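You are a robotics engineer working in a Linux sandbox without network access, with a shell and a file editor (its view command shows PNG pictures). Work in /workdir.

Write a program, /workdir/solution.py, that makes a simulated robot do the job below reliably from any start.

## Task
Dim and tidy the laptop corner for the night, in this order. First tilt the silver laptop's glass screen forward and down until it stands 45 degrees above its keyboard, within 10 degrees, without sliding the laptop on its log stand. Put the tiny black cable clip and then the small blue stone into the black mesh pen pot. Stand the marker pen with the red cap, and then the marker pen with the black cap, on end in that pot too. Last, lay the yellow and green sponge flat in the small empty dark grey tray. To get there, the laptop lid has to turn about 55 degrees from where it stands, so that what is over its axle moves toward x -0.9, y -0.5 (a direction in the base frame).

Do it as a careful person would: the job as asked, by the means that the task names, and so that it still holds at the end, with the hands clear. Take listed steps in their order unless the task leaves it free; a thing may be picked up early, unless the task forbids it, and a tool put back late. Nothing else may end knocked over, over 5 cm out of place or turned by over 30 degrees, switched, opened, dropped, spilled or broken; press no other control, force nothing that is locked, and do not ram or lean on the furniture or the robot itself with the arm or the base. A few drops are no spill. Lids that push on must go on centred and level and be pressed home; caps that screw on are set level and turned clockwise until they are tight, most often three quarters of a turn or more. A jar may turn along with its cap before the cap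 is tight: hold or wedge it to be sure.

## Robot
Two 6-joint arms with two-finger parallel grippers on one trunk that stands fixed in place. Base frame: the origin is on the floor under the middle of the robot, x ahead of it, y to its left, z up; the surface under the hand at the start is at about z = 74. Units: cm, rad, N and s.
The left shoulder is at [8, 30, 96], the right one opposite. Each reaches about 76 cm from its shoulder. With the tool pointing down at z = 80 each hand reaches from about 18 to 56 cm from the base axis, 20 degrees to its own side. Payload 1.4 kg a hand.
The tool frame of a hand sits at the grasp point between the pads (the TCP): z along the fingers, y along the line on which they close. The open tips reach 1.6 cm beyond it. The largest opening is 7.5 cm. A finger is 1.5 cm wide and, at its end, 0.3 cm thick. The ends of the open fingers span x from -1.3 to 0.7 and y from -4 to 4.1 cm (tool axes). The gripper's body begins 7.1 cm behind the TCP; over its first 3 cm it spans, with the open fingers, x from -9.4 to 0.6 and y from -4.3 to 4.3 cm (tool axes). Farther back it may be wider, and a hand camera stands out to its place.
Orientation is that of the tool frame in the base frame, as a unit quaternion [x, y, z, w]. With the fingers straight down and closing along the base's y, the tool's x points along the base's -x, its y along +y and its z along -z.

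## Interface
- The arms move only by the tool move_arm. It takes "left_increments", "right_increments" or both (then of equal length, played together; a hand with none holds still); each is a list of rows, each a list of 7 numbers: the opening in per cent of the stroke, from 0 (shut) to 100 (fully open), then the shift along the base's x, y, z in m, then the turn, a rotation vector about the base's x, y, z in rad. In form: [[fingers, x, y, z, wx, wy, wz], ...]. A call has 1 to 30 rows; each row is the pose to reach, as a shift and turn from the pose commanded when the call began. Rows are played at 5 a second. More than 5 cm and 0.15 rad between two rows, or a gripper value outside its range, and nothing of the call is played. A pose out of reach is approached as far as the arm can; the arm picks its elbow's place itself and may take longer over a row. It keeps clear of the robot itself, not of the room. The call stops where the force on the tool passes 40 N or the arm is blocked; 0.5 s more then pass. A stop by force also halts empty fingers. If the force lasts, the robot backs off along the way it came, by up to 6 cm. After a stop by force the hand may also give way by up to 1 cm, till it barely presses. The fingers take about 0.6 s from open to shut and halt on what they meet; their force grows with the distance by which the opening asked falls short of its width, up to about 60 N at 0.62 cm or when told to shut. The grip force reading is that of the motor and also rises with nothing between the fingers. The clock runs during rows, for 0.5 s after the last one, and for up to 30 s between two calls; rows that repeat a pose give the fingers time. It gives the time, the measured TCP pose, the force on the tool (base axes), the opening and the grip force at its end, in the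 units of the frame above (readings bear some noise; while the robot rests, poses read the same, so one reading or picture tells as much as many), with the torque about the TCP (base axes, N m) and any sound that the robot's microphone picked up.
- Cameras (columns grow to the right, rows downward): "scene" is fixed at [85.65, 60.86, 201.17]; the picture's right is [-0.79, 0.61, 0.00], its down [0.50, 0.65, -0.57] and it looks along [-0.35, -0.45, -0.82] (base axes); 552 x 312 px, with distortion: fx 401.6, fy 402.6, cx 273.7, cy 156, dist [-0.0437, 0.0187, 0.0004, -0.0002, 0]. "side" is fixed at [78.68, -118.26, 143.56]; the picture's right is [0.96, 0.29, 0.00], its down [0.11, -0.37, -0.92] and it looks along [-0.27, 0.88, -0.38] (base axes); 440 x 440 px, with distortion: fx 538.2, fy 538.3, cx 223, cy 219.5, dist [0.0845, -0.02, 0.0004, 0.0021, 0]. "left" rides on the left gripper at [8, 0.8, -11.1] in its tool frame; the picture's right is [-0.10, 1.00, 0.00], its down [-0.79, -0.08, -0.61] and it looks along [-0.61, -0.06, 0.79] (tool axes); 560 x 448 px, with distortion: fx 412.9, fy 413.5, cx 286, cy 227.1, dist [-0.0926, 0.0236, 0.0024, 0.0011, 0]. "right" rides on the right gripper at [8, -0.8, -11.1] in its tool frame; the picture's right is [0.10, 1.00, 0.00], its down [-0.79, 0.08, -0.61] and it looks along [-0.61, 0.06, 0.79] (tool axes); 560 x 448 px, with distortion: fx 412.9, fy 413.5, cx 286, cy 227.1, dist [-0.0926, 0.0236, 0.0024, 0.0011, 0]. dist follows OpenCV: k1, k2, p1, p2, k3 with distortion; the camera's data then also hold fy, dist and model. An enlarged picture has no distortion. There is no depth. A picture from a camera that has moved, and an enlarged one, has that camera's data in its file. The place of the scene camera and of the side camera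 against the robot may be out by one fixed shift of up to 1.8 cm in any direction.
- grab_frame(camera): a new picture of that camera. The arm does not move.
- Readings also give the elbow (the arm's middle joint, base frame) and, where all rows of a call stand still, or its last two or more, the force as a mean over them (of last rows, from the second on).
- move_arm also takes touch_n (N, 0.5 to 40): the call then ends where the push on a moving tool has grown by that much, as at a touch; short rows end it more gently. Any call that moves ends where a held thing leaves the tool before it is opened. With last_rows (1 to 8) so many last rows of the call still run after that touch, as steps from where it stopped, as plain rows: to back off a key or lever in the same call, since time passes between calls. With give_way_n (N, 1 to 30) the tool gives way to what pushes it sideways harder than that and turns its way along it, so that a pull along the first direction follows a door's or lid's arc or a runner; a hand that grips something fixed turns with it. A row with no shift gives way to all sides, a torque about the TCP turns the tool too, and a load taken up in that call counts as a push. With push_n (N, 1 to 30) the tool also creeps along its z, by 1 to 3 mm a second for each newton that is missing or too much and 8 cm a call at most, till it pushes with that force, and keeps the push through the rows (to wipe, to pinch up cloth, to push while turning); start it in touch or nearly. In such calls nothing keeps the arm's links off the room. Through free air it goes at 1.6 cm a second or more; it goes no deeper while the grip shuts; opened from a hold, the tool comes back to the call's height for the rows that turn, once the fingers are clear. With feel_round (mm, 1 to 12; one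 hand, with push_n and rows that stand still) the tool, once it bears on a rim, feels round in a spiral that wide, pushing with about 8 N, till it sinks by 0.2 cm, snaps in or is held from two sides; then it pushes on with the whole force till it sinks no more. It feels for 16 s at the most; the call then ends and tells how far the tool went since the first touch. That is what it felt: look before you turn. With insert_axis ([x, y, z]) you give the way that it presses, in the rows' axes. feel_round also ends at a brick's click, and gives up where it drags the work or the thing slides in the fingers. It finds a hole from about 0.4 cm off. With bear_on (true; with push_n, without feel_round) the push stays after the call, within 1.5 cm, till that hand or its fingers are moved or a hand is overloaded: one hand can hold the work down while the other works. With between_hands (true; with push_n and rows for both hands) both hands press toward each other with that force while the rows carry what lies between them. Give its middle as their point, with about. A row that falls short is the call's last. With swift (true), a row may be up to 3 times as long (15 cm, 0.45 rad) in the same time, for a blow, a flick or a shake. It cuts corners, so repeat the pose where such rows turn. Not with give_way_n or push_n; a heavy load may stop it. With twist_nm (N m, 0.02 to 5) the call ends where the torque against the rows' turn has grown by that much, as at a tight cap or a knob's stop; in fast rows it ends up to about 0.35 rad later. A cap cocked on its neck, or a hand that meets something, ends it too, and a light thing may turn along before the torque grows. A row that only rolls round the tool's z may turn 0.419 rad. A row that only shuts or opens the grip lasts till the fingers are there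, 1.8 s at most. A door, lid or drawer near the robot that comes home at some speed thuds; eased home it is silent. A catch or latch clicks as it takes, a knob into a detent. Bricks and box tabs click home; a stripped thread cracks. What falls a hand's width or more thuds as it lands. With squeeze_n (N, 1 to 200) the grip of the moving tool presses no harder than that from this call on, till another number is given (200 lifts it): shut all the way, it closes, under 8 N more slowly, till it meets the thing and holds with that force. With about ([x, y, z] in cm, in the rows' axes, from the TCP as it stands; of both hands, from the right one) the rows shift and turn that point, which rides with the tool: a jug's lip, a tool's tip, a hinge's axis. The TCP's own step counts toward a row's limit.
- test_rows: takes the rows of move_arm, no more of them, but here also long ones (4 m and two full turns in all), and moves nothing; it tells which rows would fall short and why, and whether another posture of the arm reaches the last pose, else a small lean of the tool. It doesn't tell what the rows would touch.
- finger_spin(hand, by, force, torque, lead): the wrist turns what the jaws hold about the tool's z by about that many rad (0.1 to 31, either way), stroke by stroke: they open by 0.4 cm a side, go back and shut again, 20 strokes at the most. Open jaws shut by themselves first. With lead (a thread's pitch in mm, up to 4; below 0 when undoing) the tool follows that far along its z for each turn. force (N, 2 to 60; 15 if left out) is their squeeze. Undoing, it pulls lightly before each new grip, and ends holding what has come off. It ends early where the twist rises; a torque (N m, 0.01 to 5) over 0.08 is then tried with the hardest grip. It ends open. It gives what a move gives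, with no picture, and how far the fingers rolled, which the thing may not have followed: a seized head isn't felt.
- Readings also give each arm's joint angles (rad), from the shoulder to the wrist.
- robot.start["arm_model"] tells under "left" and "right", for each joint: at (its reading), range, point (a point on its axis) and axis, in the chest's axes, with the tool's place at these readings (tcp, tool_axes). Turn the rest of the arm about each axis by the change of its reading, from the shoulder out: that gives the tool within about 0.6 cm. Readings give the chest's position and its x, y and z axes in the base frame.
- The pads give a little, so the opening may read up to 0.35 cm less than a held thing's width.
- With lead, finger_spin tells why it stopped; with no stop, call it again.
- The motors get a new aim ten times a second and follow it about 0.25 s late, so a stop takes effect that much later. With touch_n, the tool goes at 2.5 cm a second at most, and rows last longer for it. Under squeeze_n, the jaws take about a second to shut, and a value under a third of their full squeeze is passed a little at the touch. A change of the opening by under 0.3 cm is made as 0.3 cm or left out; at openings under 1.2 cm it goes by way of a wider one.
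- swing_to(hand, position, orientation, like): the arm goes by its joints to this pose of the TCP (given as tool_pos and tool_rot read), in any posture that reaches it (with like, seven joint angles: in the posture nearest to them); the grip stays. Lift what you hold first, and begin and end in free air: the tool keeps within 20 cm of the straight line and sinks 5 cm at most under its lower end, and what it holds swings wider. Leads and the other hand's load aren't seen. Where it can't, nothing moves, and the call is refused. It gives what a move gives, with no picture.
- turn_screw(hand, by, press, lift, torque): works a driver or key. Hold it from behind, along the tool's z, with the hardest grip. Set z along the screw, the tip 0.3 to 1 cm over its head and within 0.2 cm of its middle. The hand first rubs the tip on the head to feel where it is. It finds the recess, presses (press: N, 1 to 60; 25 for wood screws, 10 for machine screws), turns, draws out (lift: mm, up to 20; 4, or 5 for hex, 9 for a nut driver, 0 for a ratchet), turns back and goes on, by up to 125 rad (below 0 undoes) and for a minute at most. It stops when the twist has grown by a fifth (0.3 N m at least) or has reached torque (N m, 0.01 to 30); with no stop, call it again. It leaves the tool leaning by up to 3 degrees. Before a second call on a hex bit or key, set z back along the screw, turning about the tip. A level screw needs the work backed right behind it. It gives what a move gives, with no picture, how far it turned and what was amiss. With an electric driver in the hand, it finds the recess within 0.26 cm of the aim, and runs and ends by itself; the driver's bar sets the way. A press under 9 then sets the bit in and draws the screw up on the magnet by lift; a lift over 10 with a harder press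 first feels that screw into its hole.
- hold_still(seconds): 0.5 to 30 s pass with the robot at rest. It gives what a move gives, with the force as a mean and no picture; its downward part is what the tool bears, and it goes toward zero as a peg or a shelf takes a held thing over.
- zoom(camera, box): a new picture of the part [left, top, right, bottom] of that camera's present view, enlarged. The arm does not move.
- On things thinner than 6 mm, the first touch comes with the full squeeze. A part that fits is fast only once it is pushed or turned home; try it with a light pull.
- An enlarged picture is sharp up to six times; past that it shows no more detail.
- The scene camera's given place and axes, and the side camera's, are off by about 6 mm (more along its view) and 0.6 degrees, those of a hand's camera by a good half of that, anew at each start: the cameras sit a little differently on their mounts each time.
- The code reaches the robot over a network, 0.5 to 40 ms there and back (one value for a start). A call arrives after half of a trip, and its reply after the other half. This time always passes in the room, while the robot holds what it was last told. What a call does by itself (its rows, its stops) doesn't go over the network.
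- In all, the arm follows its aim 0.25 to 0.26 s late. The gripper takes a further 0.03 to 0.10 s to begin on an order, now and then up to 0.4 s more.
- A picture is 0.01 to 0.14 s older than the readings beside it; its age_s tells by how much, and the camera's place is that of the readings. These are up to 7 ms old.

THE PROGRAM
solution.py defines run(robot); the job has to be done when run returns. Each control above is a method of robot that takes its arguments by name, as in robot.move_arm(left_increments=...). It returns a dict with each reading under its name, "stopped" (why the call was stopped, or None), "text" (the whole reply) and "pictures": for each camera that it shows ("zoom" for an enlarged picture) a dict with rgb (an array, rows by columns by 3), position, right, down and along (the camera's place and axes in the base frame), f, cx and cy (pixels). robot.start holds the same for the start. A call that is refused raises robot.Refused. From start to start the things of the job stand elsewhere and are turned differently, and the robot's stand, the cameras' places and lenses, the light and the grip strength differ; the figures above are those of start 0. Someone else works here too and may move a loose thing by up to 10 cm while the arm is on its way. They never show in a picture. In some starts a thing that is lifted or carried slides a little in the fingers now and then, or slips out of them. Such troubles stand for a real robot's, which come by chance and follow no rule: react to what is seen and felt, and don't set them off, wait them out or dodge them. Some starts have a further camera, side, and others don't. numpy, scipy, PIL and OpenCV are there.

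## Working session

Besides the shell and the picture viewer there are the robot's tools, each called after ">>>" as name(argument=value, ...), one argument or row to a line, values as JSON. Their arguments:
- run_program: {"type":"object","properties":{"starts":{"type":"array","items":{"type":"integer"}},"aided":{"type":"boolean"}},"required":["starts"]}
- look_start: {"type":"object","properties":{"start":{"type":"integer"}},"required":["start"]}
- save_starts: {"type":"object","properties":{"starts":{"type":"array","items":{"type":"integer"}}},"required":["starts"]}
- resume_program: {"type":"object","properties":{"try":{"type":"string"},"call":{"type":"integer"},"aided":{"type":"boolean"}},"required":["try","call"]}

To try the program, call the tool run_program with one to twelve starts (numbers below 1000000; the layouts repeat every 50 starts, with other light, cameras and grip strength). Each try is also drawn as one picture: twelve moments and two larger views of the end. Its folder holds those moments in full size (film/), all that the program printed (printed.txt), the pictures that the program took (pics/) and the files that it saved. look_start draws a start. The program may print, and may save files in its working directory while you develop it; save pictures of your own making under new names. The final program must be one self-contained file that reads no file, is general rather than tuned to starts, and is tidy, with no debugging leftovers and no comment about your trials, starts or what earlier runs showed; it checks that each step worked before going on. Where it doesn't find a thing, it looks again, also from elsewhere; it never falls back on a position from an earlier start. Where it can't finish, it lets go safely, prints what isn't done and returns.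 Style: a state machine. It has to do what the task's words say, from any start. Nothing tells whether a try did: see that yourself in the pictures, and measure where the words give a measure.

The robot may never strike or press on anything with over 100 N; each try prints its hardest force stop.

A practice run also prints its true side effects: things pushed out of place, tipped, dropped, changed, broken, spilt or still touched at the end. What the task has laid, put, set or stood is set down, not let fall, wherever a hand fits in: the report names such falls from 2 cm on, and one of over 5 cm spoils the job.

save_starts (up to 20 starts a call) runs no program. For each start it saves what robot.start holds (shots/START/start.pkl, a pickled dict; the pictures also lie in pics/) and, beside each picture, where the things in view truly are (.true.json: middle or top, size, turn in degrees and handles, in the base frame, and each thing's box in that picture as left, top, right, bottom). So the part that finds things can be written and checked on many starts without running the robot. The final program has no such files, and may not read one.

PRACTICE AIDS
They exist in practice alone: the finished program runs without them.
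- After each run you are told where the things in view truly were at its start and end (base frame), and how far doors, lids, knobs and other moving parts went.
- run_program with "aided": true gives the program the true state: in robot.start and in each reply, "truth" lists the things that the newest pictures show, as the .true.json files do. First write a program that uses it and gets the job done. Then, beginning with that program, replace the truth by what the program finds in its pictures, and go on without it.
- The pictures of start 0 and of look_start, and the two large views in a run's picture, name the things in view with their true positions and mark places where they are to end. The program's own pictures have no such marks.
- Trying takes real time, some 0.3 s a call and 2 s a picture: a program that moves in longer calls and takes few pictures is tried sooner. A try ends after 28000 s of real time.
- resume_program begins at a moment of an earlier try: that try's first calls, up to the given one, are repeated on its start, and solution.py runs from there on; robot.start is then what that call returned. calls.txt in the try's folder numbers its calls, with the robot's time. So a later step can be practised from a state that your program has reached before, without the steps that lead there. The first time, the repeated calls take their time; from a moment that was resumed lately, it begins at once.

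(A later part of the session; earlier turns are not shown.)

```bash
cd /workdir; cat src/p3_vision.py
```

```text
# ----------------------------------------------------------------------------------- things

@dataclass(frozen=True, eq=False)
class Part:
    """A convex part of a thing."""
    points: np.ndarray
    colour: str                      # the map that shows its inside ...
    cue: str = "light"               # ... and the one that rises across its outline
    say: float = 1.0                 # its weight in the thing's match


@dataclass(frozen=True, eq=False)
class Kind:
    """What a thing looks like, in its own axes; its plainest part comes first."""
    name: str
    parts: tuple
    size: tuple
    yaws: int = 1                    # how many directions are tried in a search ...
    period: float = np.pi            # ... over this angle, after which it looks the same

    @property
    def points(self):
        return np.vstack([part.points for part in self.parts])


MARKER_AXIS, MARKER_END, MARKER_RADIUS = 0.9, 6.72, 0.95
POT_RADIUS, POT_WALL, POT_FLOOR, POT_RIM, POT_HEIGHT = 4.05, 0.22, 0.4, 9.15, 9.8
TRAY_FLOOR, TRAY_INSIDE = 0.3, (12.0, 7.6)
LID_LENGTH, LID_WIDTH, HINGE_HEIGHT = 22.2, 33.0, 84.7
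SCREEN_BOTTOM, SCREEN_TOP, SCREEN_WIDTH = 2.0, 21.6, 32.1
PAGE_BOTTOM, PAGE_TOP = 2.6, 19.9                         # the white page on the screen
BARREL = rod(-6.03, 1.92, 0.84, MARKER_AXIS)


def marker_kind(name, colour):
    """A marker lies along x with its cap ahead; a plug of the cap's colour ends its white barrel."""
    parts = (Part(rod(1.95, 6.66, MARKER_RADIUS, MARKER_AXIS), colour, "blue light"),
             Part(rod(-MARKER_END, -6.03, 0.8, MARKER_AXIS), colour, "blue light", say=0.3),
             Part(BARREL, "white", "tone", say=0.7))
    return Kind(name, parts, (13.5, 1.9, 1.85), yaws=48, period=2 * np.pi)


CLIP = Kind("cable clip", (Part(slab(2.1, 1.5, 0.3, 0.2, 1.05, x=0.05), "black"),
                           Part(slab(0.45, 1.36, 0.2, 1.05, 2.1, x=0.8), "black", say=0.5)),
            (2.2, 1.6, 2.3), yaws=12, period=2 * np.pi)
PEBBLE = np.r_[slab(3.3, 2.6, 1.25, 0.5, 1.6), slab(2.7, 2.0, 0.95, 0.05, 2.2)]
STONE = Kind("blue stone", (Part(PEBBLE, "blue", "red light"),), (3.4, 2.8, 2.4), yaws=6)
RED_MARKER = marker_kind("marker with the red cap", "red")
BLACK_MARKER = marker_kind("marker with the black cap", "black")
MARKERS = (RED_MARKER, BLACK_MARKER)
SPONGE = Kind("sponge", (Part(slab(9.5, 6.5, 0.8, 0.1, 3.0), "sponge", "blue light"),), (9.5, 6.5, 3.2), yaws=12)
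# The sponge in the tray, by its green pad or else by its bulk. Here x runs across it, so a side on the rim raises x.
LAID_SPONGES = [Kind("sponge", (Part(slab(6.5, 9.5, 0.8, bottom, 3.1), colour, "not " + colour),), (6.5, 9.5, 3.2))
                for bottom, colour in ((2.55, "green"), (0.1, "sponge"))]
TRAY = Kind("tray", (Part(slab(12.9, 8.4, 0.75, 0.1, 1.4), "grey"),), (12.9, 8.4, 1.5), yaws=18)
POT = Kind("pen pot", (Part(disc(POT_RADIUS, 0.0, 0.9), "mesh"), Part(disc(POT_RADIUS, POT_RIM, POT_HEIGHT), "mesh")),
           (8.1, 8.1, POT_HEIGHT))
# The lid's axes: x from the hinge to the top edge, y along the hinge, z out of its back.
SCREEN = np.array(list(product((SCREEN_BOTTOM, SCREEN_TOP), (-SCREEN_WIDTH / 2, SCREEN_WIDTH / 2), (0.0,))))
LID = Kind("laptop lid", (Part(SCREEN, "glow", "gloom"),), (LID_LENGTH, LID_WIDTH, 0.5))
DESK_KINDS = (POT, SPONGE, TRAY, RED_MARKER, BLACK_MARKER, STONE, CLIP)

# How far the five numbers of a thing's state may be from where they were first thought to be.
ON_DESK = np.array([30.0, 30.0, 0.03, 1.0, 1e-3])
ON_STAND = np.array([30.0, 30.0, 0.3, 1.0, 1.0])


def thing_pose(state):
    """A thing's pose from its x, y, z, its yaw and the angle by which its x axis is raised."""
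    return shift(*state[:3]) @ turn(z=state[3]) @ turn(y=-state[4])


@dataclass(eq=False)
class Thing:
    """A thing at one place. When it has moved, a new Thing takes over."""
    kind: Kind
    state: np.ndarray
    cue: str = None                  # what shows its outline where it does not lie on the bare desk

    def __post_init__(self):
        self.state = np.array(self.state, float)
        self.leeway = ON_STAND if self.kind is LID else ON_DESK
        self.expected = np.r_[self.state[:2], HINGE_HEIGHT if self.kind is LID else DESK, self.state[3:]]

    @property
    def pose(self):
        return thing_pose(self.state)

    @property
    def motion(self):
        """How it shifts and turns with each number of its state (6 x 5)."""
        motion = np.eye(6, 5)
        motion[3:, 3:] = np.c_[UP, toward(self.state[3] - np.pi / 2)]
        return motion

    def copy(self):
        return replace(self)

    def distance(self, other):
        return np.linalg.norm(self.state[:2] - other.state[:2])

    def resembles(self, other):
        """Whether this may be the other, seen by a camera whose place is only roughly known."""
        turned = wrapped(self.state[3] - other.state[3], self.kind.period)
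        return self.distance(other) < 6 and (abs(turned) < 0.4 or self.kind is STONE)

    def covers(self, point, margin):
        return np.all(np.abs(apply(invert(self.pose), point)[:2]) < np.array(self.kind.size[:2]) / 2 + margin)


@dataclass
class Outline:
    """Points of a thing, in its axes, with the edges that a picture shows for them."""
    points: np.ndarray
    normals: np.ndarray
    pixels: np.ndarray
    parts: np.ndarray                # the part that each point belongs to
    tried: np.ndarray                # for each part, how many points were in view
    shown: float                     # the share of the whole outline that is in view


# --------------------------------------------------------------------------------- pictures

CELL = 0.3
MAP_X, MAP_Y = np.meshgrid(12 + CELL * np.arange(216), -66 + CELL * np.arange(270))
EDGE_NOISE = 2.0


def cells_at(points):
    return (points[:, :2] - [MAP_X[0, 0], MAP_Y[0, 0]]) / CELL


def ramp(values, low, high):
    return np.clip((np.float32(values) - low) / (high - low), 0, 1)


def sample(image, pixels, outside=0):
    """The image's values at these pixels (an array of any shape that ends in column, row)."""
    flat = np.clip(pixels.reshape(len(pixels), -1, 2), -9, 9999).astype(np.float32)
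    values = cv2.remap(image, flat[..., 0], flat[..., 1], cv2.INTER_LINEAR, borderValue=outside)
    return values.reshape(pixels.shape[:-1] + image.shape[2:])


def slope(image):
    smooth = cv2.GaussianBlur(image, (0, 0), 1.2)
    return np.dstack([cv2.Sobel(smooth, -1, *order) / 8 for order in ((1, 0), (0, 1))])


def hull(pixels):
    return cv2.convexHull(np.clip(pixels, -5000, 5000).astype(np.float32))


def round_brush(radius):
    return cv2.getStructuringElement(cv2.MORPH_ELLIPSE, (2 * radius + 1,) * 2)


def project(lens, camera, points):
    local = apply(invert(camera), points)
    return local[..., :2] / np.maximum(local[..., 2:], 1.0) * lens.diagonal()[:2] + lens[:2, 2]


def along_hull(points, pixels):
    """Evenly spread points on the outline of a convex part, and the outline's normals there."""
    start = cv2.convexHull(pixels.astype(np.float32), returnPoints=False)[:, 0]
    end = np.roll(start, -1)
    sides = pixels[end] - pixels[start]
    lengths = np.linalg.norm(sides, axis=1) + 1e-6
    way = np.r_[0, np.cumsum(lengths)]
    count = int(np.clip(way[-1] / 6, 14, 100))
    spots = (np.arange(count) + 0.5) * way[-1] / count
    side = np.searchsorted(way, spots) - 1
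    share = ((spots - way[side]) / lengths[side])[:, None]
    normals = sides[side, ::-1] * [1, -1] / lengths[side, None]
    return points[start[side]] * (1 - share) + points[end[side]] * share, normals


def silhouette(arm, camera, parts, margin):
    """The pixels that these convex parts cover, with a margin."""
    mask = np.zeros(arm.picture_size, np.uint8)
    for part in parts:
        cv2.fillConvexPoly(mask, hull(project(arm.lens, camera, part)).astype(np.int32), 1)
    return cv2.dilate(mask, round_brush(margin)).astype(np.float32)


def hand_parts(width):
    """The fingers and the gripper's body as convex parts in tool axes."""
    fingers = [[(x, side * (width / 2 + y), z) for z, edge, thick in pair
                for x in (edge, FINGER_EDGE) for y in (0, thick)]
               for side in (-1, 1) for pair in zip(FINGER, FINGER[1:])]
    return [*fingers, list(product((-9.7, FINGER_EDGE), (-6, 6), (-5.9, -8)))]


def hand_mask(arm, width, load=()):
    """The pixels that the hand and its load (convex parts in tool axes) may hide."""
    mask = silhouette(arm, arm.camera_mount(), (*hand_parts(width), *load), int(6 + 30 * arm.mount_leeway))
    mask[:3] = mask[-3:] = mask[:, :3] = mask[:, -3:] = 1
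    return mask


class View:
    """A picture of a hand's camera, with its colours taken relative to the desk's."""

    def __init__(self, arm, picture, load=()):
        self.arm, self.joints, self.width, self.load = arm, arm.joints, arm.width, load
        self.play = np.zeros(6)
        self.outlines = {}
        self.maps = {}
        self.reset()
        rgb = cv2.undistort(picture["rgb"], arm.lens, np.array(picture.get("dist", np.zeros(5)), float))
        self.rgb = cv2.GaussianBlur(rgb, (0, 0), 1.0)
        self.desk_colour = arm.desk_colour = self.find_desk_colour()

    def reset(self):
        """Takes the camera's place and the hidden pixels from the arm's present calibration."""
        values = np.r_[self.arm.errors, self.play]
        self.camera, self.motion = self.locate(values), derivative(self.locate, values)
        self.hidden = hand_mask(self.arm, self.width, self.load)

    def locate(self, values):
        errors, play = values[:ARM_ERRORS], values[ARM_ERRORS:]
        return self.arm.tool(self.joints, play, errors) @ self.arm.camera_mount(errors)

    def hide(self, points):
        self.hidden = np.maximum(self.hidden, silhouette(self.arm, self.camera, [points], 5))

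    def project(self, points):
        return project(self.arm.lens, self.camera, points)

    def rays(self, pixels):
        return np.c_[pixels, np.ones(len(pixels))] @ np.linalg.inv(self.arm.lens).T @ self.camera[:3, :3].T

    def find_desk_colour(self):
        rows, columns = 4 * np.array(np.nonzero(self.hidden[::4, ::4] == 0))
        rays = self.rays(np.c_[columns, rows])
        spots = self.camera[:3, 3] + rays * (DESK - self.camera[2, 3]) / np.minimum(rays[:, 2:], -0.01)
        on_desk = (spots[:, 0] > 18) & (spots[:, 0] < 64) & (np.abs(spots[:, 1] + 25) < 32)
        if on_desk.sum() < 1500:
            return self.arm.desk_colour
        colours = self.rgb[rows[on_desk], columns[on_desk]].astype(float)
        brightness = colours[:, 2]
        return np.median(colours[brightness >= 0.8 * np.percentile(brightness, 80)], axis=0) + 1

    def map(self, name):
        """For each pixel, from 0 to 1, how well it has the named colour or quality."""
        if name not in self.maps:
            red, green, blue = cv2.split((self.rgb / self.desk_colour + 0.02).astype(np.float32))
            neutral = ramp(green / blue, 1.45, 1.25) * ramp(red / green, 1.6, 1.35)
            recipes = {
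                "light": lambda: (red + green + blue) / 3,
                "red light": lambda: red,
                "blue light": lambda: blue,
                "gloom": lambda: ramp(self.rgb[..., 2], 150, 0),
                "glow": lambda: ramp(self.rgb.min(axis=2), 170, 220),
                "tone": lambda: np.log(self.rgb.astype(np.float32) + 12),
                "slope": lambda: slope(np.log(red + green + blue + 0.1)),
                "red": lambda: ramp(red / green, 1.4, 1.9) * ramp(green / blue, 1.6, 1.3) * ramp(red, .2, .35),
                "green": lambda: ramp(green / red, 1.1, 1.35) * ramp(green / blue, 0.95, 1.1),
                "not green": lambda: 1 - self.map("green"),
                "yellow": lambda: ramp(green / blue, 1.25, 1.45) * ramp(red / green, 1.55, 1.35) * ramp(blue, .6, .45),
                "sponge": lambda: np.maximum(self.map("green"), self.map("yellow")),
                "not sponge": lambda: 1 - self.map("sponge"),
                "white": lambda: ramp(blue, .4, .6),
                "blueness": lambda: np.log(cv2.blur(blue, (5, 5)) / cv2.blur(red, (5, 5))),
                "grey": lambda: ramp(np.maximum(red, green), .68, .5) * neutral,
                "black": lambda: ramp(np.maximum(red, green), .55, .35) * neutral,
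                "mesh": lambda: ramp(cv2.blur(green, (7, 7)), .8, .6),
                "blue": lambda: ramp(green, .65, .45) * ramp(blue / red, 1.0, 1.25),
                "desk": lambda: ramp(blue, .42, .58) * ramp(blue, 1.5, 1.3) * ramp(red / blue, 1.6, 1.35),
            }
            self.maps[name] = recipes[name]()
        return self.maps[name]

    def outline(self, thing, reach):
        """Looks for an edge within `reach` pixels of each of many points round a thing."""
        pose, parts = thing.pose, thing.kind.parts
        projected = [self.project(apply(pose, part.points)) for part in parts]
        hulls = [hull(pixels) for pixels in projected]
        depths = [np.linalg.norm(apply(pose, part.points.mean(axis=0)) - self.camera[:3, 3]) for part in parts]
        pieces, tried, total = [], np.zeros(len(parts)), 0
        for index, part in enumerate(parts):
            points, normals = along_hull(part.points, projected[index])
            pixels = self.project(apply(pose, points))
            covers = [cover for other, cover, depth in zip(parts, hulls, depths)
                      if other is not part and (other.colour == part.colour or depth < depths[index])]
            bare = np.array([all(cv2.pointPolygonTest(cover, pixel, True) < 1.5 for cover in covers)
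                             for pixel in pixels.tolist()])
            offsets, found, in_view = self.edges(thing.cue or part.cue, pixels, normals, reach)
            found, in_view = found & bare, in_view & bare
            pieces.append((points[found], normals[found], (pixels + offsets[:, None] * normals)[found],
                           np.full(found.sum(), index)))
            tried[index], total = in_view.sum(), total + bare.sum()
        return Outline(*map(np.concatenate, zip(*pieces)), tried, tried.sum() / max(total, 1))

    def edges(self, cue, pixels, normals, reach):
        """Along each normal: where the cue rises most, whether that is an edge, whether in view."""
        across = np.arange(-reach - 3, reach + 3.1, 0.5)
        along = np.arange(-2, 3)[:, None] * (normals[:, ::-1] * [1, -1])[:, None, None]
        grid = pixels[:, None, None] + across[:, None, None] * normals[:, None, None] + along
        profile = sample(self.map(cue), grid).mean(axis=2)
        hidden = sample(self.hidden, grid, outside=1).max(axis=2) > 0
        middle, each = len(across) // 2, np.arange(len(pixels))
        shown = ~hidden[:, middle - 6:middle + 7].any(axis=1)
        inner, outer, across = profile[:, :-8], profile[:, 8:], across[4:-4]
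        if cue == "tone":
            rise = np.linalg.norm(outer - inner, axis=2)
        else:
            rise = (outer - inner) * (inner < 0.55) / (profile.max(axis=1, keepdims=True) + 0.1)
< truncated lines 308-326 >
    def rim_bands(self, place, offsets):
        """For a pot at each offset from a place: how many short arcs of its rim show as a plain band
        between two edges, and how many are in view."""
        rings = place + np.array([ring(radius, 120, z) for radius in (POT_RADIUS, POT_RADIUS - POT_WALL)
                                  for z in (POT_RIM, POT_HEIGHT)])
        pixels = self.project(rings)
        normals = np.gradient(pixels.mean(axis=0), axis=0)[:, ::-1] * [1, -1]
        normals /= np.linalg.norm(normals, axis=1, keepdims=True) + 1e-6
        order = (pixels * normals).sum(axis=2).argsort(axis=0)
        at = self.project(rings[order[[0, -1]], np.arange(120)] + offsets[:, None, None])
        arcs = (len(offsets), 2, -1, 5)
        shown = (sample(self.hidden, at, outside=1) == 0).reshape(arcs).all(axis=(1, 3))
        rise = (sample(self.map("slope"), at) * normals).sum(axis=3).reshape(arcs).mean(axis=3)
        band = sample(self.map("light"), at.mean(axis=1)).reshape(len(offsets), -1, 5)
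        plain = ramp(band.max(axis=2), 0.8, 0.5) * ramp(band.std(axis=2), 0.08, 0.03)
        return (np.tanh(np.abs(rise) / 0.04).prod(axis=1) * plain * shown).sum(axis=1), shown.sum(axis=1)

    def colours(self, thing):
        """How well points inside a thing's plainest part, where they are in view, have its colour."""
        part = thing.kind.parts[0]
        pixels = self.project(apply(thing.pose, part.points))
        inner = pixels.mean(axis=0) + np.array([.2, .45, .7])[:, None, None] * (pixels - pixels.mean(axis=0))
        return sample(self.map(part.colour), inner)[sample(self.hidden, inner, outside=1) == 0]

    def spill(self, thing):
        """How well points just outside a thing, where they are in view, have its colour."""
        points = apply(thing.pose, thing.kind.points)
        edge, normals = along_hull(points, self.project(points))
        scale = self.arm.lens[0, 0] / np.linalg.norm(thing.state[:3] - self.camera[:3, 3])
        around = self.project(edge) + 0.7 * scale * normals
        return sample(self.map(thing.kind.parts[0].colour), around)[sample(self.hidden, around, outside=1) == 0]

    def sees(self, thing):
        """The share of a thing's corners that lie in the clear part of the picture."""
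        corners = apply(thing.pose, thing.kind.points)
        return np.mean(sample(self.hidden, self.project(corners), outside=1) == 0)


def weights(errors, scale):
    """Weights that give little say to edges which lie far off."""
    return 1 / (1 + (errors / scale) ** 2) / EDGE_NOISE ** 2


def refine(thing, views, reaches, leeway):
    """Moves a thing, within a leeway round where it is, till its outline fits these pictures."""
    start = thing.state.copy()
    for reach in reaches:
        outlines = [view.outline(thing, reach) for view in views]
        for _ in range(3):
            matrix, pull = np.diag(leeway ** -2.0), (thing.state - start) / leeway ** 2
            for view, outline in zip(views, outlines):
                errors, rows, _ = view.misfit(outline, thing)
                weighted = rows.T * weights(errors, max(reach / 3, 1))
                matrix, pull = matrix + weighted @ rows, pull + weighted @ errors
            thing.state -= np.linalg.solve(matrix, pull)
    return thing


def edge_match(thing, views):
    """From 0 to 1, how well these pictures bear out a thing's edges."""
    count = len(thing.kind.parts)
    support, tried, shown = np.zeros(count), np.zeros(count), 0.0
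    for view in views:
        outline = view.outline(thing, 4)
        scale = view.arm.lens[0, 0] / np.linalg.norm(thing.state[:3] - view.camera[:3, 3])
        near = np.exp(-(view.misfit(outline, thing)[0] / max(0.15 * scale, 2.2)) ** 4)
        support += np.bincount(outline.parts, near, count)
        tried += outline.tried
        shown += outline.shown
    say = np.minimum(tried, 8) * [part.say for part in thing.kind.parts]
    return (support / np.maximum(tried, 1)) @ say / max(say.sum(), 1) * min(1.0, shown + 0.45)


def match(thing, views):
    """From 0 to 1, how well these pictures bear out a thing's edges and colour."""
    colours = np.concatenate([view.colours(thing) for view in views])
    quality = edge_match(thing, views) * (min(1.0, colours.mean() / 0.6) if len(colours) >= 8 else 0.65)
    if thing.kind in (CLIP, STONE):
        quality *= 1 - np.clip(2.5 * np.concatenate([view.spill(thing) for view in views] + [[0.0]]).mean() - 0.1, 0, 1)
    return quality


def fit_rim(pot, views, span, lift=0.0):
    """Moves the pot, by up to `span` sideways and `lift` up or down, to where these pictures show its
    rim best, and tells from 0 to 1 how well they show it there."""
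    for step in (0.16, 0.05):
        level, upright = (step * np.arange(-round(limit / step), round(limit / step) + 1) for limit in (span, lift))
        offsets = np.array(list(product(level, level, upright)))
        bands, shown = np.sum([view.rim_bands(pot.state[:3], offsets) for view in views], axis=0)
        quality = bands / (0.8 * shown + 2)
        pot.state[:3] += offsets[quality.argmax()]
        span, lift = 0.2, min(lift, 0.15)
    return quality.max()


def fit(thing, views, leeway):
    """Moves a thing to where these pictures show it, near where it is, and tells how well they show it."""
    if thing.kind is POT:
        return fit_rim(thing, views, 1.8, min(2 * leeway[2], 0.8))
    return match(refine(thing, views, (12, 7, 4), leeway), views)


def from_above(views, colour, height):
    """For each view, a colour laid on a level plane in the cells of the desk's map, and where it shows."""
    cells = np.dstack([MAP_X, MAP_Y, np.full(MAP_X.shape, height)])
    pixels = [view.project(cells) for view in views]
    return (np.array([sample(view.map(colour), at) for view, at in zip(views, pixels)]),
            np.array([1 - sample(view.hidden, at, outside=1) for view, at in zip(views, pixels)]))


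def evidence(views, colour, height):
    """For each cell of the map, from -1 to 1, whether the views agree that it has this colour."""
    values, shown = from_above(views, colour, height)
    return ((2 * values - 1) * shown).sum(axis=0) / np.maximum(shown.sum(axis=0), 1)


@lru_cache(maxsize=None)
def footprint(kind, yaw):
    """The spectrum of a filter that gives 1 where a thing lies on the map with bare desk round it."""
    middle = np.array(MAP_X.shape[::-1]) // 2
    kernel = np.zeros(MAP_X.shape, np.float32)
    for part, weight in zip(kind.parts, (0.7, 0.3) if kind in MARKERS else (1.0,)):
        inside = np.zeros(kernel.shape, np.uint8)
        corners = hull(apply(turn(z=yaw), part.points)[:, :2] / CELL + middle)
        cv2.fillConvexPoly(inside, (corners * 16).astype(np.int32), 1, shift=4)
        distance = cv2.distanceTransform(1 - inside, cv2.DIST_L2, 3) * CELL
        around = (distance > 0.5) & (distance < 1.3)
        kernel += weight * (inside / inside.sum() - around / around.sum()) / 2
    return fft.rfft2(fft.ifftshift(kernel)).conj()


def search(kind, views, most=5):
    """The places on the desk where these pictures may show a thing, as (match, Thing), the best first."""
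    body = kind.parts[0]
    levels = (0.5, 4.5, 8.5) if kind is POT else (body.points[:, 2].mean(),)
    seen = fft.rfft2(np.min([evidence(views, body.colour, DESK + level) for level in levels], axis=0))
    yaws = np.arange(kind.yaws) * kind.period / kind.yaws
    scores = np.array([fft.irfft2(seen * footprint(kind, yaw)) for yaw in yaws])
    best, finds = scores.max(axis=0), []
    for _ in range(most):
        cell = np.unravel_index(best.argmax(), best.shape)
        if best[cell] < 0.3:
            break
        best[np.hypot(MAP_X - MAP_X[cell], MAP_Y - MAP_Y[cell]) < 0.6 * kind.size[1] + 1] = 0
        yaw = yaws[scores[:, cell[0], cell[1]].argmax()]
        seeds = [Thing(kind, (MAP_X[cell], MAP_Y[cell], DESK, yaw + extra, 0))
                 for extra in np.arange(0, kind.period - 0.1, np.pi / 2 if kind is CLIP else np.pi)]
        useful = sorted(views, key=lambda view: -view.sees(seeds[0]))[:5]
        leeway = np.array([1.0, 1.0, 0.6 if len(views) == 1 else 0.1, 0.4, 1e-3])
        options = [(fit(seed, useful, leeway), seed) for seed in seeds]
        finds.append(max(options, key=lambda option: option[0]))
    return sorted(finds, key=lambda find: -find[0])


def search_lid(view):
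    """The lid whose lit screen fits this picture best, and how well. The camera is turned to agree with it."""
    lit = ((view.map("glow") > 0.5) & (view.hidden == 0)).astype(np.uint8)
    border = cv2.dilate(view.hidden, round_brush(3))
    middle = np.array([PAGE_TOP + PAGE_BOTTOM, 0]) / 2
    half = np.array([PAGE_TOP - PAGE_BOTTOM, SCREEN_WIDTH]) / 2
    camera, finds = view.camera, [(0.0, None, view.camera)]

    def off_the_page(values, rays):
        back = invert(thing_pose(values))
        eye, slant = apply(back, camera[:3, 3]), rays @ (back @ turn(*values[5:]))[:3, :3].T
        depth = -eye[2] / slant[:, 2]
        beyond = (np.abs(eye[:2] + depth[:, None] * slant[:, :2] - middle) - half).max(axis=1)
        return np.r_[beyond * 50 / np.abs(depth), 3 * (values[2] - HINGE_HEIGHT), 4 * values[5:]]

    for contour in cv2.findContours(lit, cv2.RETR_EXTERNAL, cv2.CHAIN_APPROX_NONE)[0]:
        view.camera, area, pixels = camera, cv2.contourArea(contour), contour[::4, 0].astype(float)
        rays, ray = view.rays(pixels[sample(border, pixels) == 0]), view.rays(pixels.mean(axis=0)[None])[0]
        if area < 4000 or len(rays) < 30:
            continue
        centre = camera[:3, 3] + ray * view.arm.lens[0, 0] * np.sqrt(3 * half.prod() / area)
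        for angle, slant in product((50 * DEG, 100 * DEG), (-0.5, 0.0, 0.5)):
            yaw = np.arctan2(-ray[1], -ray[0]) + slant
            hinge = centre - middle[0] * np.cos(angle) * toward(yaw)
            values = least_squares(off_the_page, (*hinge[:2], HINGE_HEIGHT, yaw, angle, 0, 0), args=(rays,),
                                   loss="soft_l1", f_scale=0.3, max_nfev=40).x
            values[3:5] %= 2 * np.pi
            if 0.2 < values[4] < 2.3 and np.linalg.norm(values[5:]) < 0.25:
                view.camera = moved(camera, np.r_[0, 0, 0, values[5:], 0])
                lid = refine(Thing(LID, values[:5]), [view], (12, 7, 4), np.array([3, 3, 1.5, 0.2, 0.2]))
                finds.append((match(lid, [view]), lid, view.camera))
    quality, lid, view.camera = max(finds, key=lambda find: find[0])
    return quality, lid


def search_pot_floor(views, pot, stone_is_in):
    """Where the clip and the stone show on the pot's floor, as seen from its middle."""
    spots = np.array([spot for spot in product(np.arange(-2.6, 2.7, 0.2), repeat=2) if np.hypot(*spot) < 2.7])
    patch = np.r_[disc(1.0, 0, 0)[:32:4], disc(0.5, 0, 0)[:32:4]]

    def relative(colour, radius, height):
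        points = pot.state[:3] + np.c_[spots, np.full(len(spots), POT_FLOOR + height)][:, None] + radius * patch
        values = [sample(view.map(colour), view.project(points)).mean(axis=1) for view in views]
        return np.mean(values, axis=0)

    found, light = {}, relative("light", 0.85, 0.0)
    if stone_is_in:
        blueness = relative("blueness", 1.4, 1.3)
        if blueness.max() - np.percentile(blueness, 25) > 0.1:
            found[STONE] = spots[blueness.argmax()]
    clear = np.linalg.norm(spots - found.get(STONE, 99), axis=1) > 2.5
    if light[clear].min() < 0.85 * np.median(light):
        found[CLIP] = spots[clear][light[clear].argmin()]
    return found


def search_standing(kind, foot_end, views, pot):
    """How well these pictures show a marker that stands in the pot, and points along its axis."""
    feet = np.array([foot for foot in product(*[np.arange(-3, 3.1, 0.5)] * 2, (0, 1.2, 2.4)) if np.hypot(*foot[:2]) < 3.1])
    feet = feet + POT_FLOOR * UP
    rests = np.r_[ring(2.9, 36, POT_HEIGHT), ring(1.9, 12, POT_HEIGHT), ring(0.8, 5, POT_HEIGHT)]
    axes = (rests - feet[:, None]).reshape(-1, 1, 3)
    axes /= np.linalg.norm(axes, axis=2, keepdims=True)
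    along = np.linspace(0.4, 2 * MARKER_END - 0.4, 18)
    points = pot.state[:3] + np.repeat(feet, len(rests), axis=0)[:, None] + along[:, None] * axes
    coloured = np.abs(foot_end * (MARKER_END - along) + 2) > 4
    total, seen = 0, 0
    for view in views:
        across = np.cross(axes, points[:, :1] - view.camera[:3, 3])
        across /= np.linalg.norm(across, axis=2, keepdims=True)
        pixels = [view.project(points + offset * across) for offset in (-0.5, 0.5, -1.25, 1.25)]
        inside = [np.where(coloured, sample(view.map(kind.parts[0].colour), at), sample(view.map("white"), at))
                  for at in pixels[:2]]
        tones = [sample(view.map("tone"), at) for at in pixels]
        steps = [np.tanh(np.linalg.norm(tones[side] - tones[side + 2], axis=2) / 0.5) for side in (0, 1)]
        shown = sample(view.hidden, pixels[0], outside=1) == 0
        total += (np.minimum(*inside) * (steps[0] + steps[1]) / 2 * shown).sum(axis=1)
        seen += shown.sum(axis=1)
    quality = total / np.maximum(seen, 0.6 * len(along) * len(views))
    return quality.max(), points[quality.argmax()]


def search_tray(views, tray):
    """The sponge in or over the tray, as one of LAID_SPONGES, or None."""
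    for kind in LAID_SPONGES:
        seeds = [Thing(kind, (*apply(tray.pose, (x, y, TRAY_FLOOR + z)), tray.state[3] + np.pi / 2, 0))
                 for x, y, z in product((0, -1.5, 1.5), (0, -1, 1), (0, 2.5))]
        quality, sponge = max(((fit(seed, views, np.array([1, 1, 1, 0.2, 0.3])), seed) for seed in seeds),
                              key=lambda find: find[0])
        print("laid", round(quality, 2), sponge.state - tray.state, end=" ")
        if quality > SURE:
            return sponge
    return None


def find_fingertips(views):
    """Corrects a camera's place on its hand by where these pictures show the open fingers' tips."""
    arm = views[0].arm
    brightest = np.sort([view.map("light") for view in views], axis=0)[-2]
    tips = np.array([(FINGER_EDGE, side * (views[0].width / 2 + 0.23), TIP) for side in (-1, 1)])
    seen = []
    for guess in project(arm.lens, arm.mount, tips).astype(int):
        left, top = guess - 50
        _, labels = cv2.connectedComponents((brightest[top:top + 100, left:left + 100] < 0.6).astype(np.uint8))
        rows, columns = np.nonzero(labels == np.bincount(labels[-1], labels[-1] > 0).argmax())
        if not 5 < rows.min() < 90 or columns[rows < rows.min() + 10].std() > 5:
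            return
        seen.append((left + columns[rows < rows.min() + 3].mean(), top + rows.min() - 0.5))
    offset = least_squares(lambda by: (project(arm.lens, shift(*by) @ arm.mount, tips) - seen).ravel(),
                           np.zeros(3)).x
    if np.linalg.norm(offset) < 2:
        arm.mount, arm.mount_leeway = shift(*offset) @ arm.mount, 0.1
        for view in views:
            view.reset()
```

```bash
cd /workdir; cat src/p1_geometry.py src/p2_arm.py
```

```text
"""Dim and tidy the laptop corner for the night.

The left hand tilts the laptop's lid. The right hand then puts the clip and the stone into the
pen pot, stands the two markers in it and lays the sponge in the tray.

Things are found by fitting their outlines in the pictures of the hand cameras. All pictures are
adjusted together with the errors of the arms' joints, so the arms calibrate themselves as they
look. A state machine (class Job) runs the steps and checks each before it goes on.

Lengths are in cm, angles in rad; a pose is a 4 x 4 matrix in the base frame.
"""
from dataclasses import dataclass, replace
from enum import Enum, auto
from functools import lru_cache
from itertools import islice, product

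import cv2
import numpy as np
from scipy import fft
from scipy.optimize import least_squares
from scipy.spatial.transform import Rotation

DEG = np.pi / 180
UP = np.array([0.0, 0.0, 1.0])
DESK = 74.0


# --------------------------------------------------------------------------------- geometry

def turn(x=0.0, y=0.0, z=0.0):
    """The pose that turns by this rotation vector."""
    pose = np.eye(4)
    pose[:3, :3] = cv2.Rodrigues(np.array([x, y, z], float))[0]
    return pose


def shift(x=0.0, y=0.0, z=0.0):
    """The pose that shifts by this vector."""
    pose = np.eye(4)
    pose[:3, 3] = x, y, z
    return pose


def apply(pose, points):
    return np.asarray(points, float) @ pose[:3, :3].T + pose[:3, 3]


def invert(pose):
    back = np.eye(4)
    back[:3, :3] = pose[:3, :3].T
    back[:3, 3] = -pose[:3, 3] @ pose[:3, :3]
    return back


def placed(pose, point, at=(0, 0, 0)):
    """The pose with the same orientation whose local point `at` lies on `point`."""
    return shift(*(point - apply(pose, at))) @ pose


def difference(start, end):
    """The shift and the rotation vector, in base axes, that lead from one pose to another."""
    rotation = Rotation.from_matrix(end[:3, :3] @ start[:3, :3].T)
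    return np.r_[end[:3, 3] - start[:3, 3], rotation.as_rotvec()]


def moved(pose, step):
    """The pose after such a shift and rotation vector."""
    return placed(turn(*step[3:]) @ pose, pose[:3, 3] + step[:3])


def wrapped(angle, period=2 * np.pi):
    return (angle + period / 2) % period - period / 2


def toward(heading):
    return np.array([np.cos(heading), np.sin(heading), 0.0])


def derivative(pose_of, values):
    """How a pose shifts and turns with each of the values that it depends on (6 x n)."""
    pose, step = pose_of(values), 1e-3
    columns = [difference(pose, pose_of(values + step * unit)) for unit in np.eye(len(values))]
    return np.array(columns).T / step


def pointing(heading, tilt=0.0, roll=0.0):
    """Fingers down, then tilted toward a heading, then rolled about their own direction."""
    return turn(z=heading) @ turn(y=np.pi - tilt) @ turn(z=roll)


def slab(length, width, radius, bottom, top, x=0.0, steps=4):
    """The corner points of a box with rounded upright edges."""
    ring = [(x + sx * (length / 2 - radius) + radius * np.cos(angle),
             sy * (width / 2 - radius) + radius * np.sin(angle))
            for quarter, (sx, sy) in enumerate(((1, 1), (-1, 1), (-1, -1), (1, -1)))
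            for angle in (quarter + np.linspace(0, 1, steps)) * np.pi / 2]
    return np.array([(*point, z) for z in (bottom, top) for point in ring])


def disc(radius, bottom, top):
    return slab(2 * radius, 2 * radius, radius, bottom, top, steps=8)


def ring(radius, count, height=0.0):
    """Evenly spread points on a level circle."""
    angles = np.linspace(0, 2 * np.pi, count, endpoint=False)
    return np.c_[radius * np.cos(angles), radius * np.sin(angles), np.full(count, height)]


def rod(start, end, radius, height):
    """Points round both ends of a cylinder that lies along x."""
    angles = np.linspace(0, 2 * np.pi, 16, endpoint=False)
    return np.array([(x, radius * np.cos(a), height + radius * np.sin(a))
                     for x in (start, end) for a in angles])


# ------------------------------------------------------------------------------------- arms

UPPER_ARM, FOREARM, WRIST, ELBOW_BEND = 26.4, 25.22, 7.39, 0.2402
WRIST_TO_TCP = np.array([4.36, 0.0, 16.65])
JOINT_LOW = np.array([-2.5, -1.45, 0.36, -1.49, -1.49, -2.03])
JOINT_HIGH = np.array([2.5, 2.0, 2.95, 1.49, 1.49, 2.03])
STRETCHED = 0.62                     # with the elbow straighter than this, the hand strays by centimetres
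STROKE = 7.5
TOUCH = 18.0                         # N; the joints' friction alone reads nearly as much
TIP = 1.6
# Sections through a finger in tool axes: z, x of its hollow edge, thickness. Its straight edge
# lies at FINGER_EDGE.
FINGER = ((TIP, -0.75, 0.3), (0.5, -1.7, 0.6), (-1.5, -3.4, 1.0), (-3.5, -5.5, 1.6),
          (-4.6, -7.2, 2.0), (-5.4, -9.7, 2.4), (-7.1, -9.7, 2.5))
FINGER_EDGE = 0.7

# How far an arm may be expected to differ from its readings.
JOINT_OFFSET = np.array([0.6, 0.6, 0.6, 2.5, 2.5, 2.5]) * DEG
JOINT_SAG = np.array([0.0, 0.005, 0.008, 0.03, 0.03, 0.0]) * DEG      # per cm of the hand's lever
JOINT_PLAY = 0.15 * DEG
BASE_SHIFT, MOUNT_TURN, MOUNT_SHIFT = 0.5, 0.4 * DEG, 0.4
ARM_ERRORS = 21
JOINT_LAG = np.array([0.2, 0.6, 0.38, 0.32, 0.28, 0.25]) * DEG         # how far friction holds a joint back


@lru_cache(maxsize=None)
def hand_spheres(width, sign):
    """Spheres (x, y, z, radius) in tool axes that fill the fingers, the gripper's body and its camera."""
    heights, edges, thicknesses = np.array(FINGER[::-1]).T
    spheres = []
    for z in (1.35, 0.6, -0.3, -1.3, -2.5, -3.8, -5.0, -6.3):
        edge, radius = np.interp(z, heights, edges), np.interp(z, heights, thicknesses) / 2
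        across = np.linspace(edge + radius, FINGER_EDGE - radius, int((FINGER_EDGE - edge) / 1.8) + 2)
        spheres += [(x, side * (width / 2 + radius), z, radius) for x in across for side in (-1, 1)]
    spheres += [(x, y, -8.6, 1.7) for x in (-8, -5.6, -3.2, -0.8) for y in (-3, 0, 3)]
    spheres += [(-WRIST_TO_TCP[0], 0, z, 3.6) for z in (-12, -15)]
    spheres += [(x, -0.8 * sign, -12.6, 1.2) for x in (0, 2.5, 5)] + [(8.3, -0.8 * sign, -12.9, 2.1)]
    return np.array(spheres)


class Setback(Exception):
    """A step did not go as planned; the state machine decides what to do about it."""


class Obstructed(Setback):
    """A move was stopped by a force."""


class Arm:
    """One arm: its kinematics, corrected by the errors found so far, and its moves."""

    def __init__(self, robot, side):
        self.robot, self.side = robot, side
        self.sign = 1 if side == "right" else -1
        self.base = np.array([6.0, -30.0 * self.sign, 96.0])
        self.errors = np.zeros(ARM_ERRORS)
        self.opening = STROKE
        self.lag = np.zeros(6)
        self.read(robot.start)
        self.home = self.joints
        self.home_place = self.nominal(self.home)[:3, 3]
        picture = robot.start["pictures"][side]
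        camera = shift(*picture["position"])
        axes = np.array([picture["right"], picture["down"], picture["along"]]).T
        camera[:3, :3] = Rotation.from_matrix(axes).as_matrix()
        self.mount = invert(self.nominal(self.home)) @ camera
        self.lens = np.array([[picture["f"], 0, picture["cx"]],
                              [0, picture.get("fy", picture["f"]), picture["cy"]], [0, 0, 1]])
        self.picture_size = picture["rgb"].shape[:2]
        self.mount_leeway = MOUNT_SHIFT
        self.base_shift = np.zeros(3)
        self.desk_colour = np.array([140.0, 138.0, 128.0])

    def read(self, reply):
        angles = reply[self.side + "_joint angles"]
        self.joints = np.array([self.sign * angles[0], angles[1], angles[3], angles[4],
                                self.sign * (angles[5] - np.pi / 2), self.sign * angles[6]])
        self.width = reply[self.side + "_width"]
        self.time = reply["time"]

    def links(self, joints):
        """The frames of the six joints by the drawing, from the shoulder out."""
        pan = shift(*self.base) @ turn(z=joints[0])
        shoulder = pan @ shift(x=2.0) @ turn(y=joints[1])
        elbow = shoulder @ shift(z=UPPER_ARM) @ turn(y=joints[2] - ELBOW_BEND)
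        pitch = elbow @ shift(z=FOREARM) @ turn(y=joints[3] + ELBOW_BEND)
        yaw = pitch @ shift(z=WRIST) @ turn(x=joints[4])
        return pan, shoulder, elbow, pitch, yaw, yaw @ turn(z=joints[5])

    def nominal(self, joints):
        """The tool's pose by the drawing, as the robot reads it."""
        return self.links(joints)[-1] @ shift(*WRIST_TO_TCP)

    def slack(self, joints, errors):
        """By how much the joints truly differ from their readings."""
        links = self.links(joints)
        hand = apply(links[-1], (0, 0, 8))
        levers = np.zeros(6)
        for index, axis in ((1, 1), (2, 1), (3, 1), (4, 0)):
            (ax, ay), (dx, dy) = links[index][:2, axis], hand[:2] - links[index][:2, 3]
            levers[index] = ay * dx - ax * dy
        return JOINT_OFFSET * errors[:6] + JOINT_SAG * levers * errors[6:12]

    def drift(self, errors):
        """The shift of the whole arm; its readings are about right in the home pose."""
        home = self.nominal(self.home + self.slack(self.home, errors))[:3, 3]
        return self.home_place - home + BASE_SHIFT * errors[12:15]

    def calibrate(self, errors):
        self.errors, self.base_shift = errors, self.drift(errors)

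    def tool(self, joints=None, play=0.0, errors=None):
        """The tool's true pose at these readings (the present ones if none are given)."""
        joints = self.joints if joints is None else joints
        drift = self.base_shift if errors is None else self.drift(errors)
        slack = self.slack(joints, self.errors if errors is None else errors)
        return shift(*drift) @ self.nominal(joints + slack + JOINT_PLAY * play)

    def camera_mount(self, errors=None):
        """The camera's true pose in tool axes."""
        errors = self.errors if errors is None else errors
        return shift(*self.mount_leeway * errors[18:21]) @ turn(*MOUNT_TURN * errors[15:18]) @ self.mount

    def solve(self, pose):
        """The readings at which the tool truly has this pose, or None if it is out of reach."""
        wrist = apply(pose, -WRIST_TO_TCP) - self.base - self.base_shift
        pan = np.arctan2(wrist[1], wrist[0])
        axes = turn(z=-pan) @ pose
        pitch = np.arctan2(axes[0, 2], axes[2, 2]) % (2 * np.pi)
        out = np.hypot(wrist[0], wrist[1]) - 2.0 - WRIST * np.sin(pitch)
        high = wrist[2] - WRIST * np.cos(pitch)
        cosine = (out ** 2 + high ** 2 - UPPER_ARM ** 2 - FOREARM ** 2) / (2 * UPPER_ARM * FOREARM)
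        if abs(cosine) > 1:
            return None
        bend = np.arccos(cosine)
        lift = np.arctan2(out, high) - np.arctan2(FOREARM * np.sin(bend), UPPER_ARM + FOREARM * cosine)
        joints = np.array([pan, lift, bend + ELBOW_BEND, pitch - lift - bend - ELBOW_BEND,
                           -np.arcsin(np.clip(axes[1, 2], -1, 1)), np.arctan2(axes[1, 0], axes[1, 1])])
        if np.any(joints < JOINT_LOW - 0.15) or np.any(joints > JOINT_HIGH + 0.15):
            return None
        joints = joints - self.slack(joints, self.errors)
        return joints if np.all(joints > JOINT_LOW) and np.all(joints < JOINT_HIGH) else None

    def skin(self, joints, width):
        """Spheres (x, y, z, radius) that fill the hand, from the fingertips back, and the forearm."""
        links = self.links(joints + self.slack(joints, self.errors))
        hand = hand_spheres(round(width, 1), self.sign)
        tool = links[-1] @ shift(*WRIST_TO_TCP)
        elbow, wrist = links[2][:3, 3], links[3][:3, 3]
        forearm = [links[4][:3, 3], *np.linspace(wrist, elbow, 6)]
        return np.r_[np.c_[apply(tool, hand[:, :3]) + self.base_shift, hand[:, 3]],
                     np.c_[forearm + self.base_shift, np.full(len(forearm), 4.0)]]

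    def straight(self, start, end):
        """The joint path of a straight move between two poses, or None if it is out of reach."""
        step = difference(start, end)
        count = int(max(np.linalg.norm(step[:3]) / 2.5, np.linalg.norm(step[3:]) / 0.1)) + 1
        path = [self.solve(moved(start, step * k / count)) for k in range(1, count + 1)]
        return None if any(joints is None for joints in path) else path

    def subdivide(self, start, path, pace):
        """The joint path in steps that move the tool by no more than `pace` each."""
        steps = []
        for end in path:
            probes = [self.nominal(start + t * (end - start)) for t in np.linspace(0, 1, 5)]
            moves = np.array([difference(a, b) for a, b in zip(probes, probes[1:])]) * 4
            count = int(max(np.linalg.norm(moves[:, :3], axis=1).max() / pace,
                            np.linalg.norm(moves[:, 3:], axis=1).max() / 0.1, np.abs(end - start).max() / 0.12)) + 1
            steps += [start + (end - start) * k / count for k in range(1, count + 1)]
            start = end
        return steps

    def play(self, poses, **options):
        """One call of move_arm through these poses of the drawing."""
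        here = self.nominal(self.joints)
        rows = [[100 * self.opening / STROKE, *difference(here, pose) * [.01, .01, .01, 1, 1, 1]]
                for pose in poses]
        reply = self.robot.move_arm(**{self.side + "_increments": np.array(rows).tolist()}, **options)
        self.read(reply)
        if reply["stopped"]:
            raise (Obstructed if "force" in reply["stopped"] else Setback)(reply["stopped"])

    def follow(self, path, pace=3.0, **options):
        """Moves along a joint path, each joint led by as much as it lags. It eases into the end and waits
        there till the arm has come to rest."""
        while path:
            steps = self.subdivide(self.joints, path, pace)
            steps, path = [self.joints] + steps[:26], steps[26:]
            lags = [self.lag]
            for step in np.diff(steps, axis=0):
                lags.append(np.clip(lags[-1] + 6 * step, -JOINT_LAG, JOINT_LAG))
            aims = np.array(steps) + [lags[1], *lags[1:]] - self.lag
            self.lag = lags[-1]
            self.play([self.nominal(aim) for aim in (*aims[:-1], 0.3 * aims[-2] + 0.7 * aims[-1], *[aims[-1]] * 3)], **options)
            if min(joints[2] for joints in steps) < STRETCHED + 0.05:
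                self.read(self.robot.hold_still(seconds=1.5))

    def slide(self, pose, within=None, pace=2.5, **options):
        """Moves the tool straight to a pose and, if asked, corrects it till it is within so many cm."""
        for _ in range(4 if within else 1):
            path = self.straight(self.tool(), pose)
            if path is None:
                raise Setback("a pose is out of reach")
            self.follow(path, pace, **options)
            if within and np.linalg.norm(self.tool()[:3, 3] - pose[:3, 3]) < within:
                return

    def lower(self, pose, within=0.3, pace=1.2):
        """Slides gently to a pose and tells by how much it fell short. Where something is in the way,
        it takes back the strain that the soft joints have built up."""
        strain, short = np.zeros(6), 1.7
        for _ in range(4):
            try:
                self.slide(pose, pace=pace, touch_n=TOUCH)
                strain += difference(self.tool(), pose)
            except Obstructed:
                strain[:] = 0
            before, short = short, np.linalg.norm(self.tool()[:3, 3] - pose[:3, 3])
            if short < within or short > max(0.6, before - 0.2):
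                break
        if short > max(within, 0.6):
            self.slide(moved(self.tool(), -0.7 * strain))
        return short

    def descend(self, poses, within=0.2):
        """Lowers through these poses, each of which corrects the error at the one before, and tells by how
        much it fell short of the last."""
        if all(self.lower(pose, within=0.9, pace=1.6) < 0.9 for pose in poses[:-1]):
            return self.lower(poses[-1], within)
        return max(1.0, np.linalg.norm(self.tool()[:3, 3] - poses[-1][:3, 3]))

    def grip(self, opening, **options):
        self.opening = float(np.clip(opening, 0, STROKE))
        self.play([self.nominal(self.joints)] * 4, **options)
```

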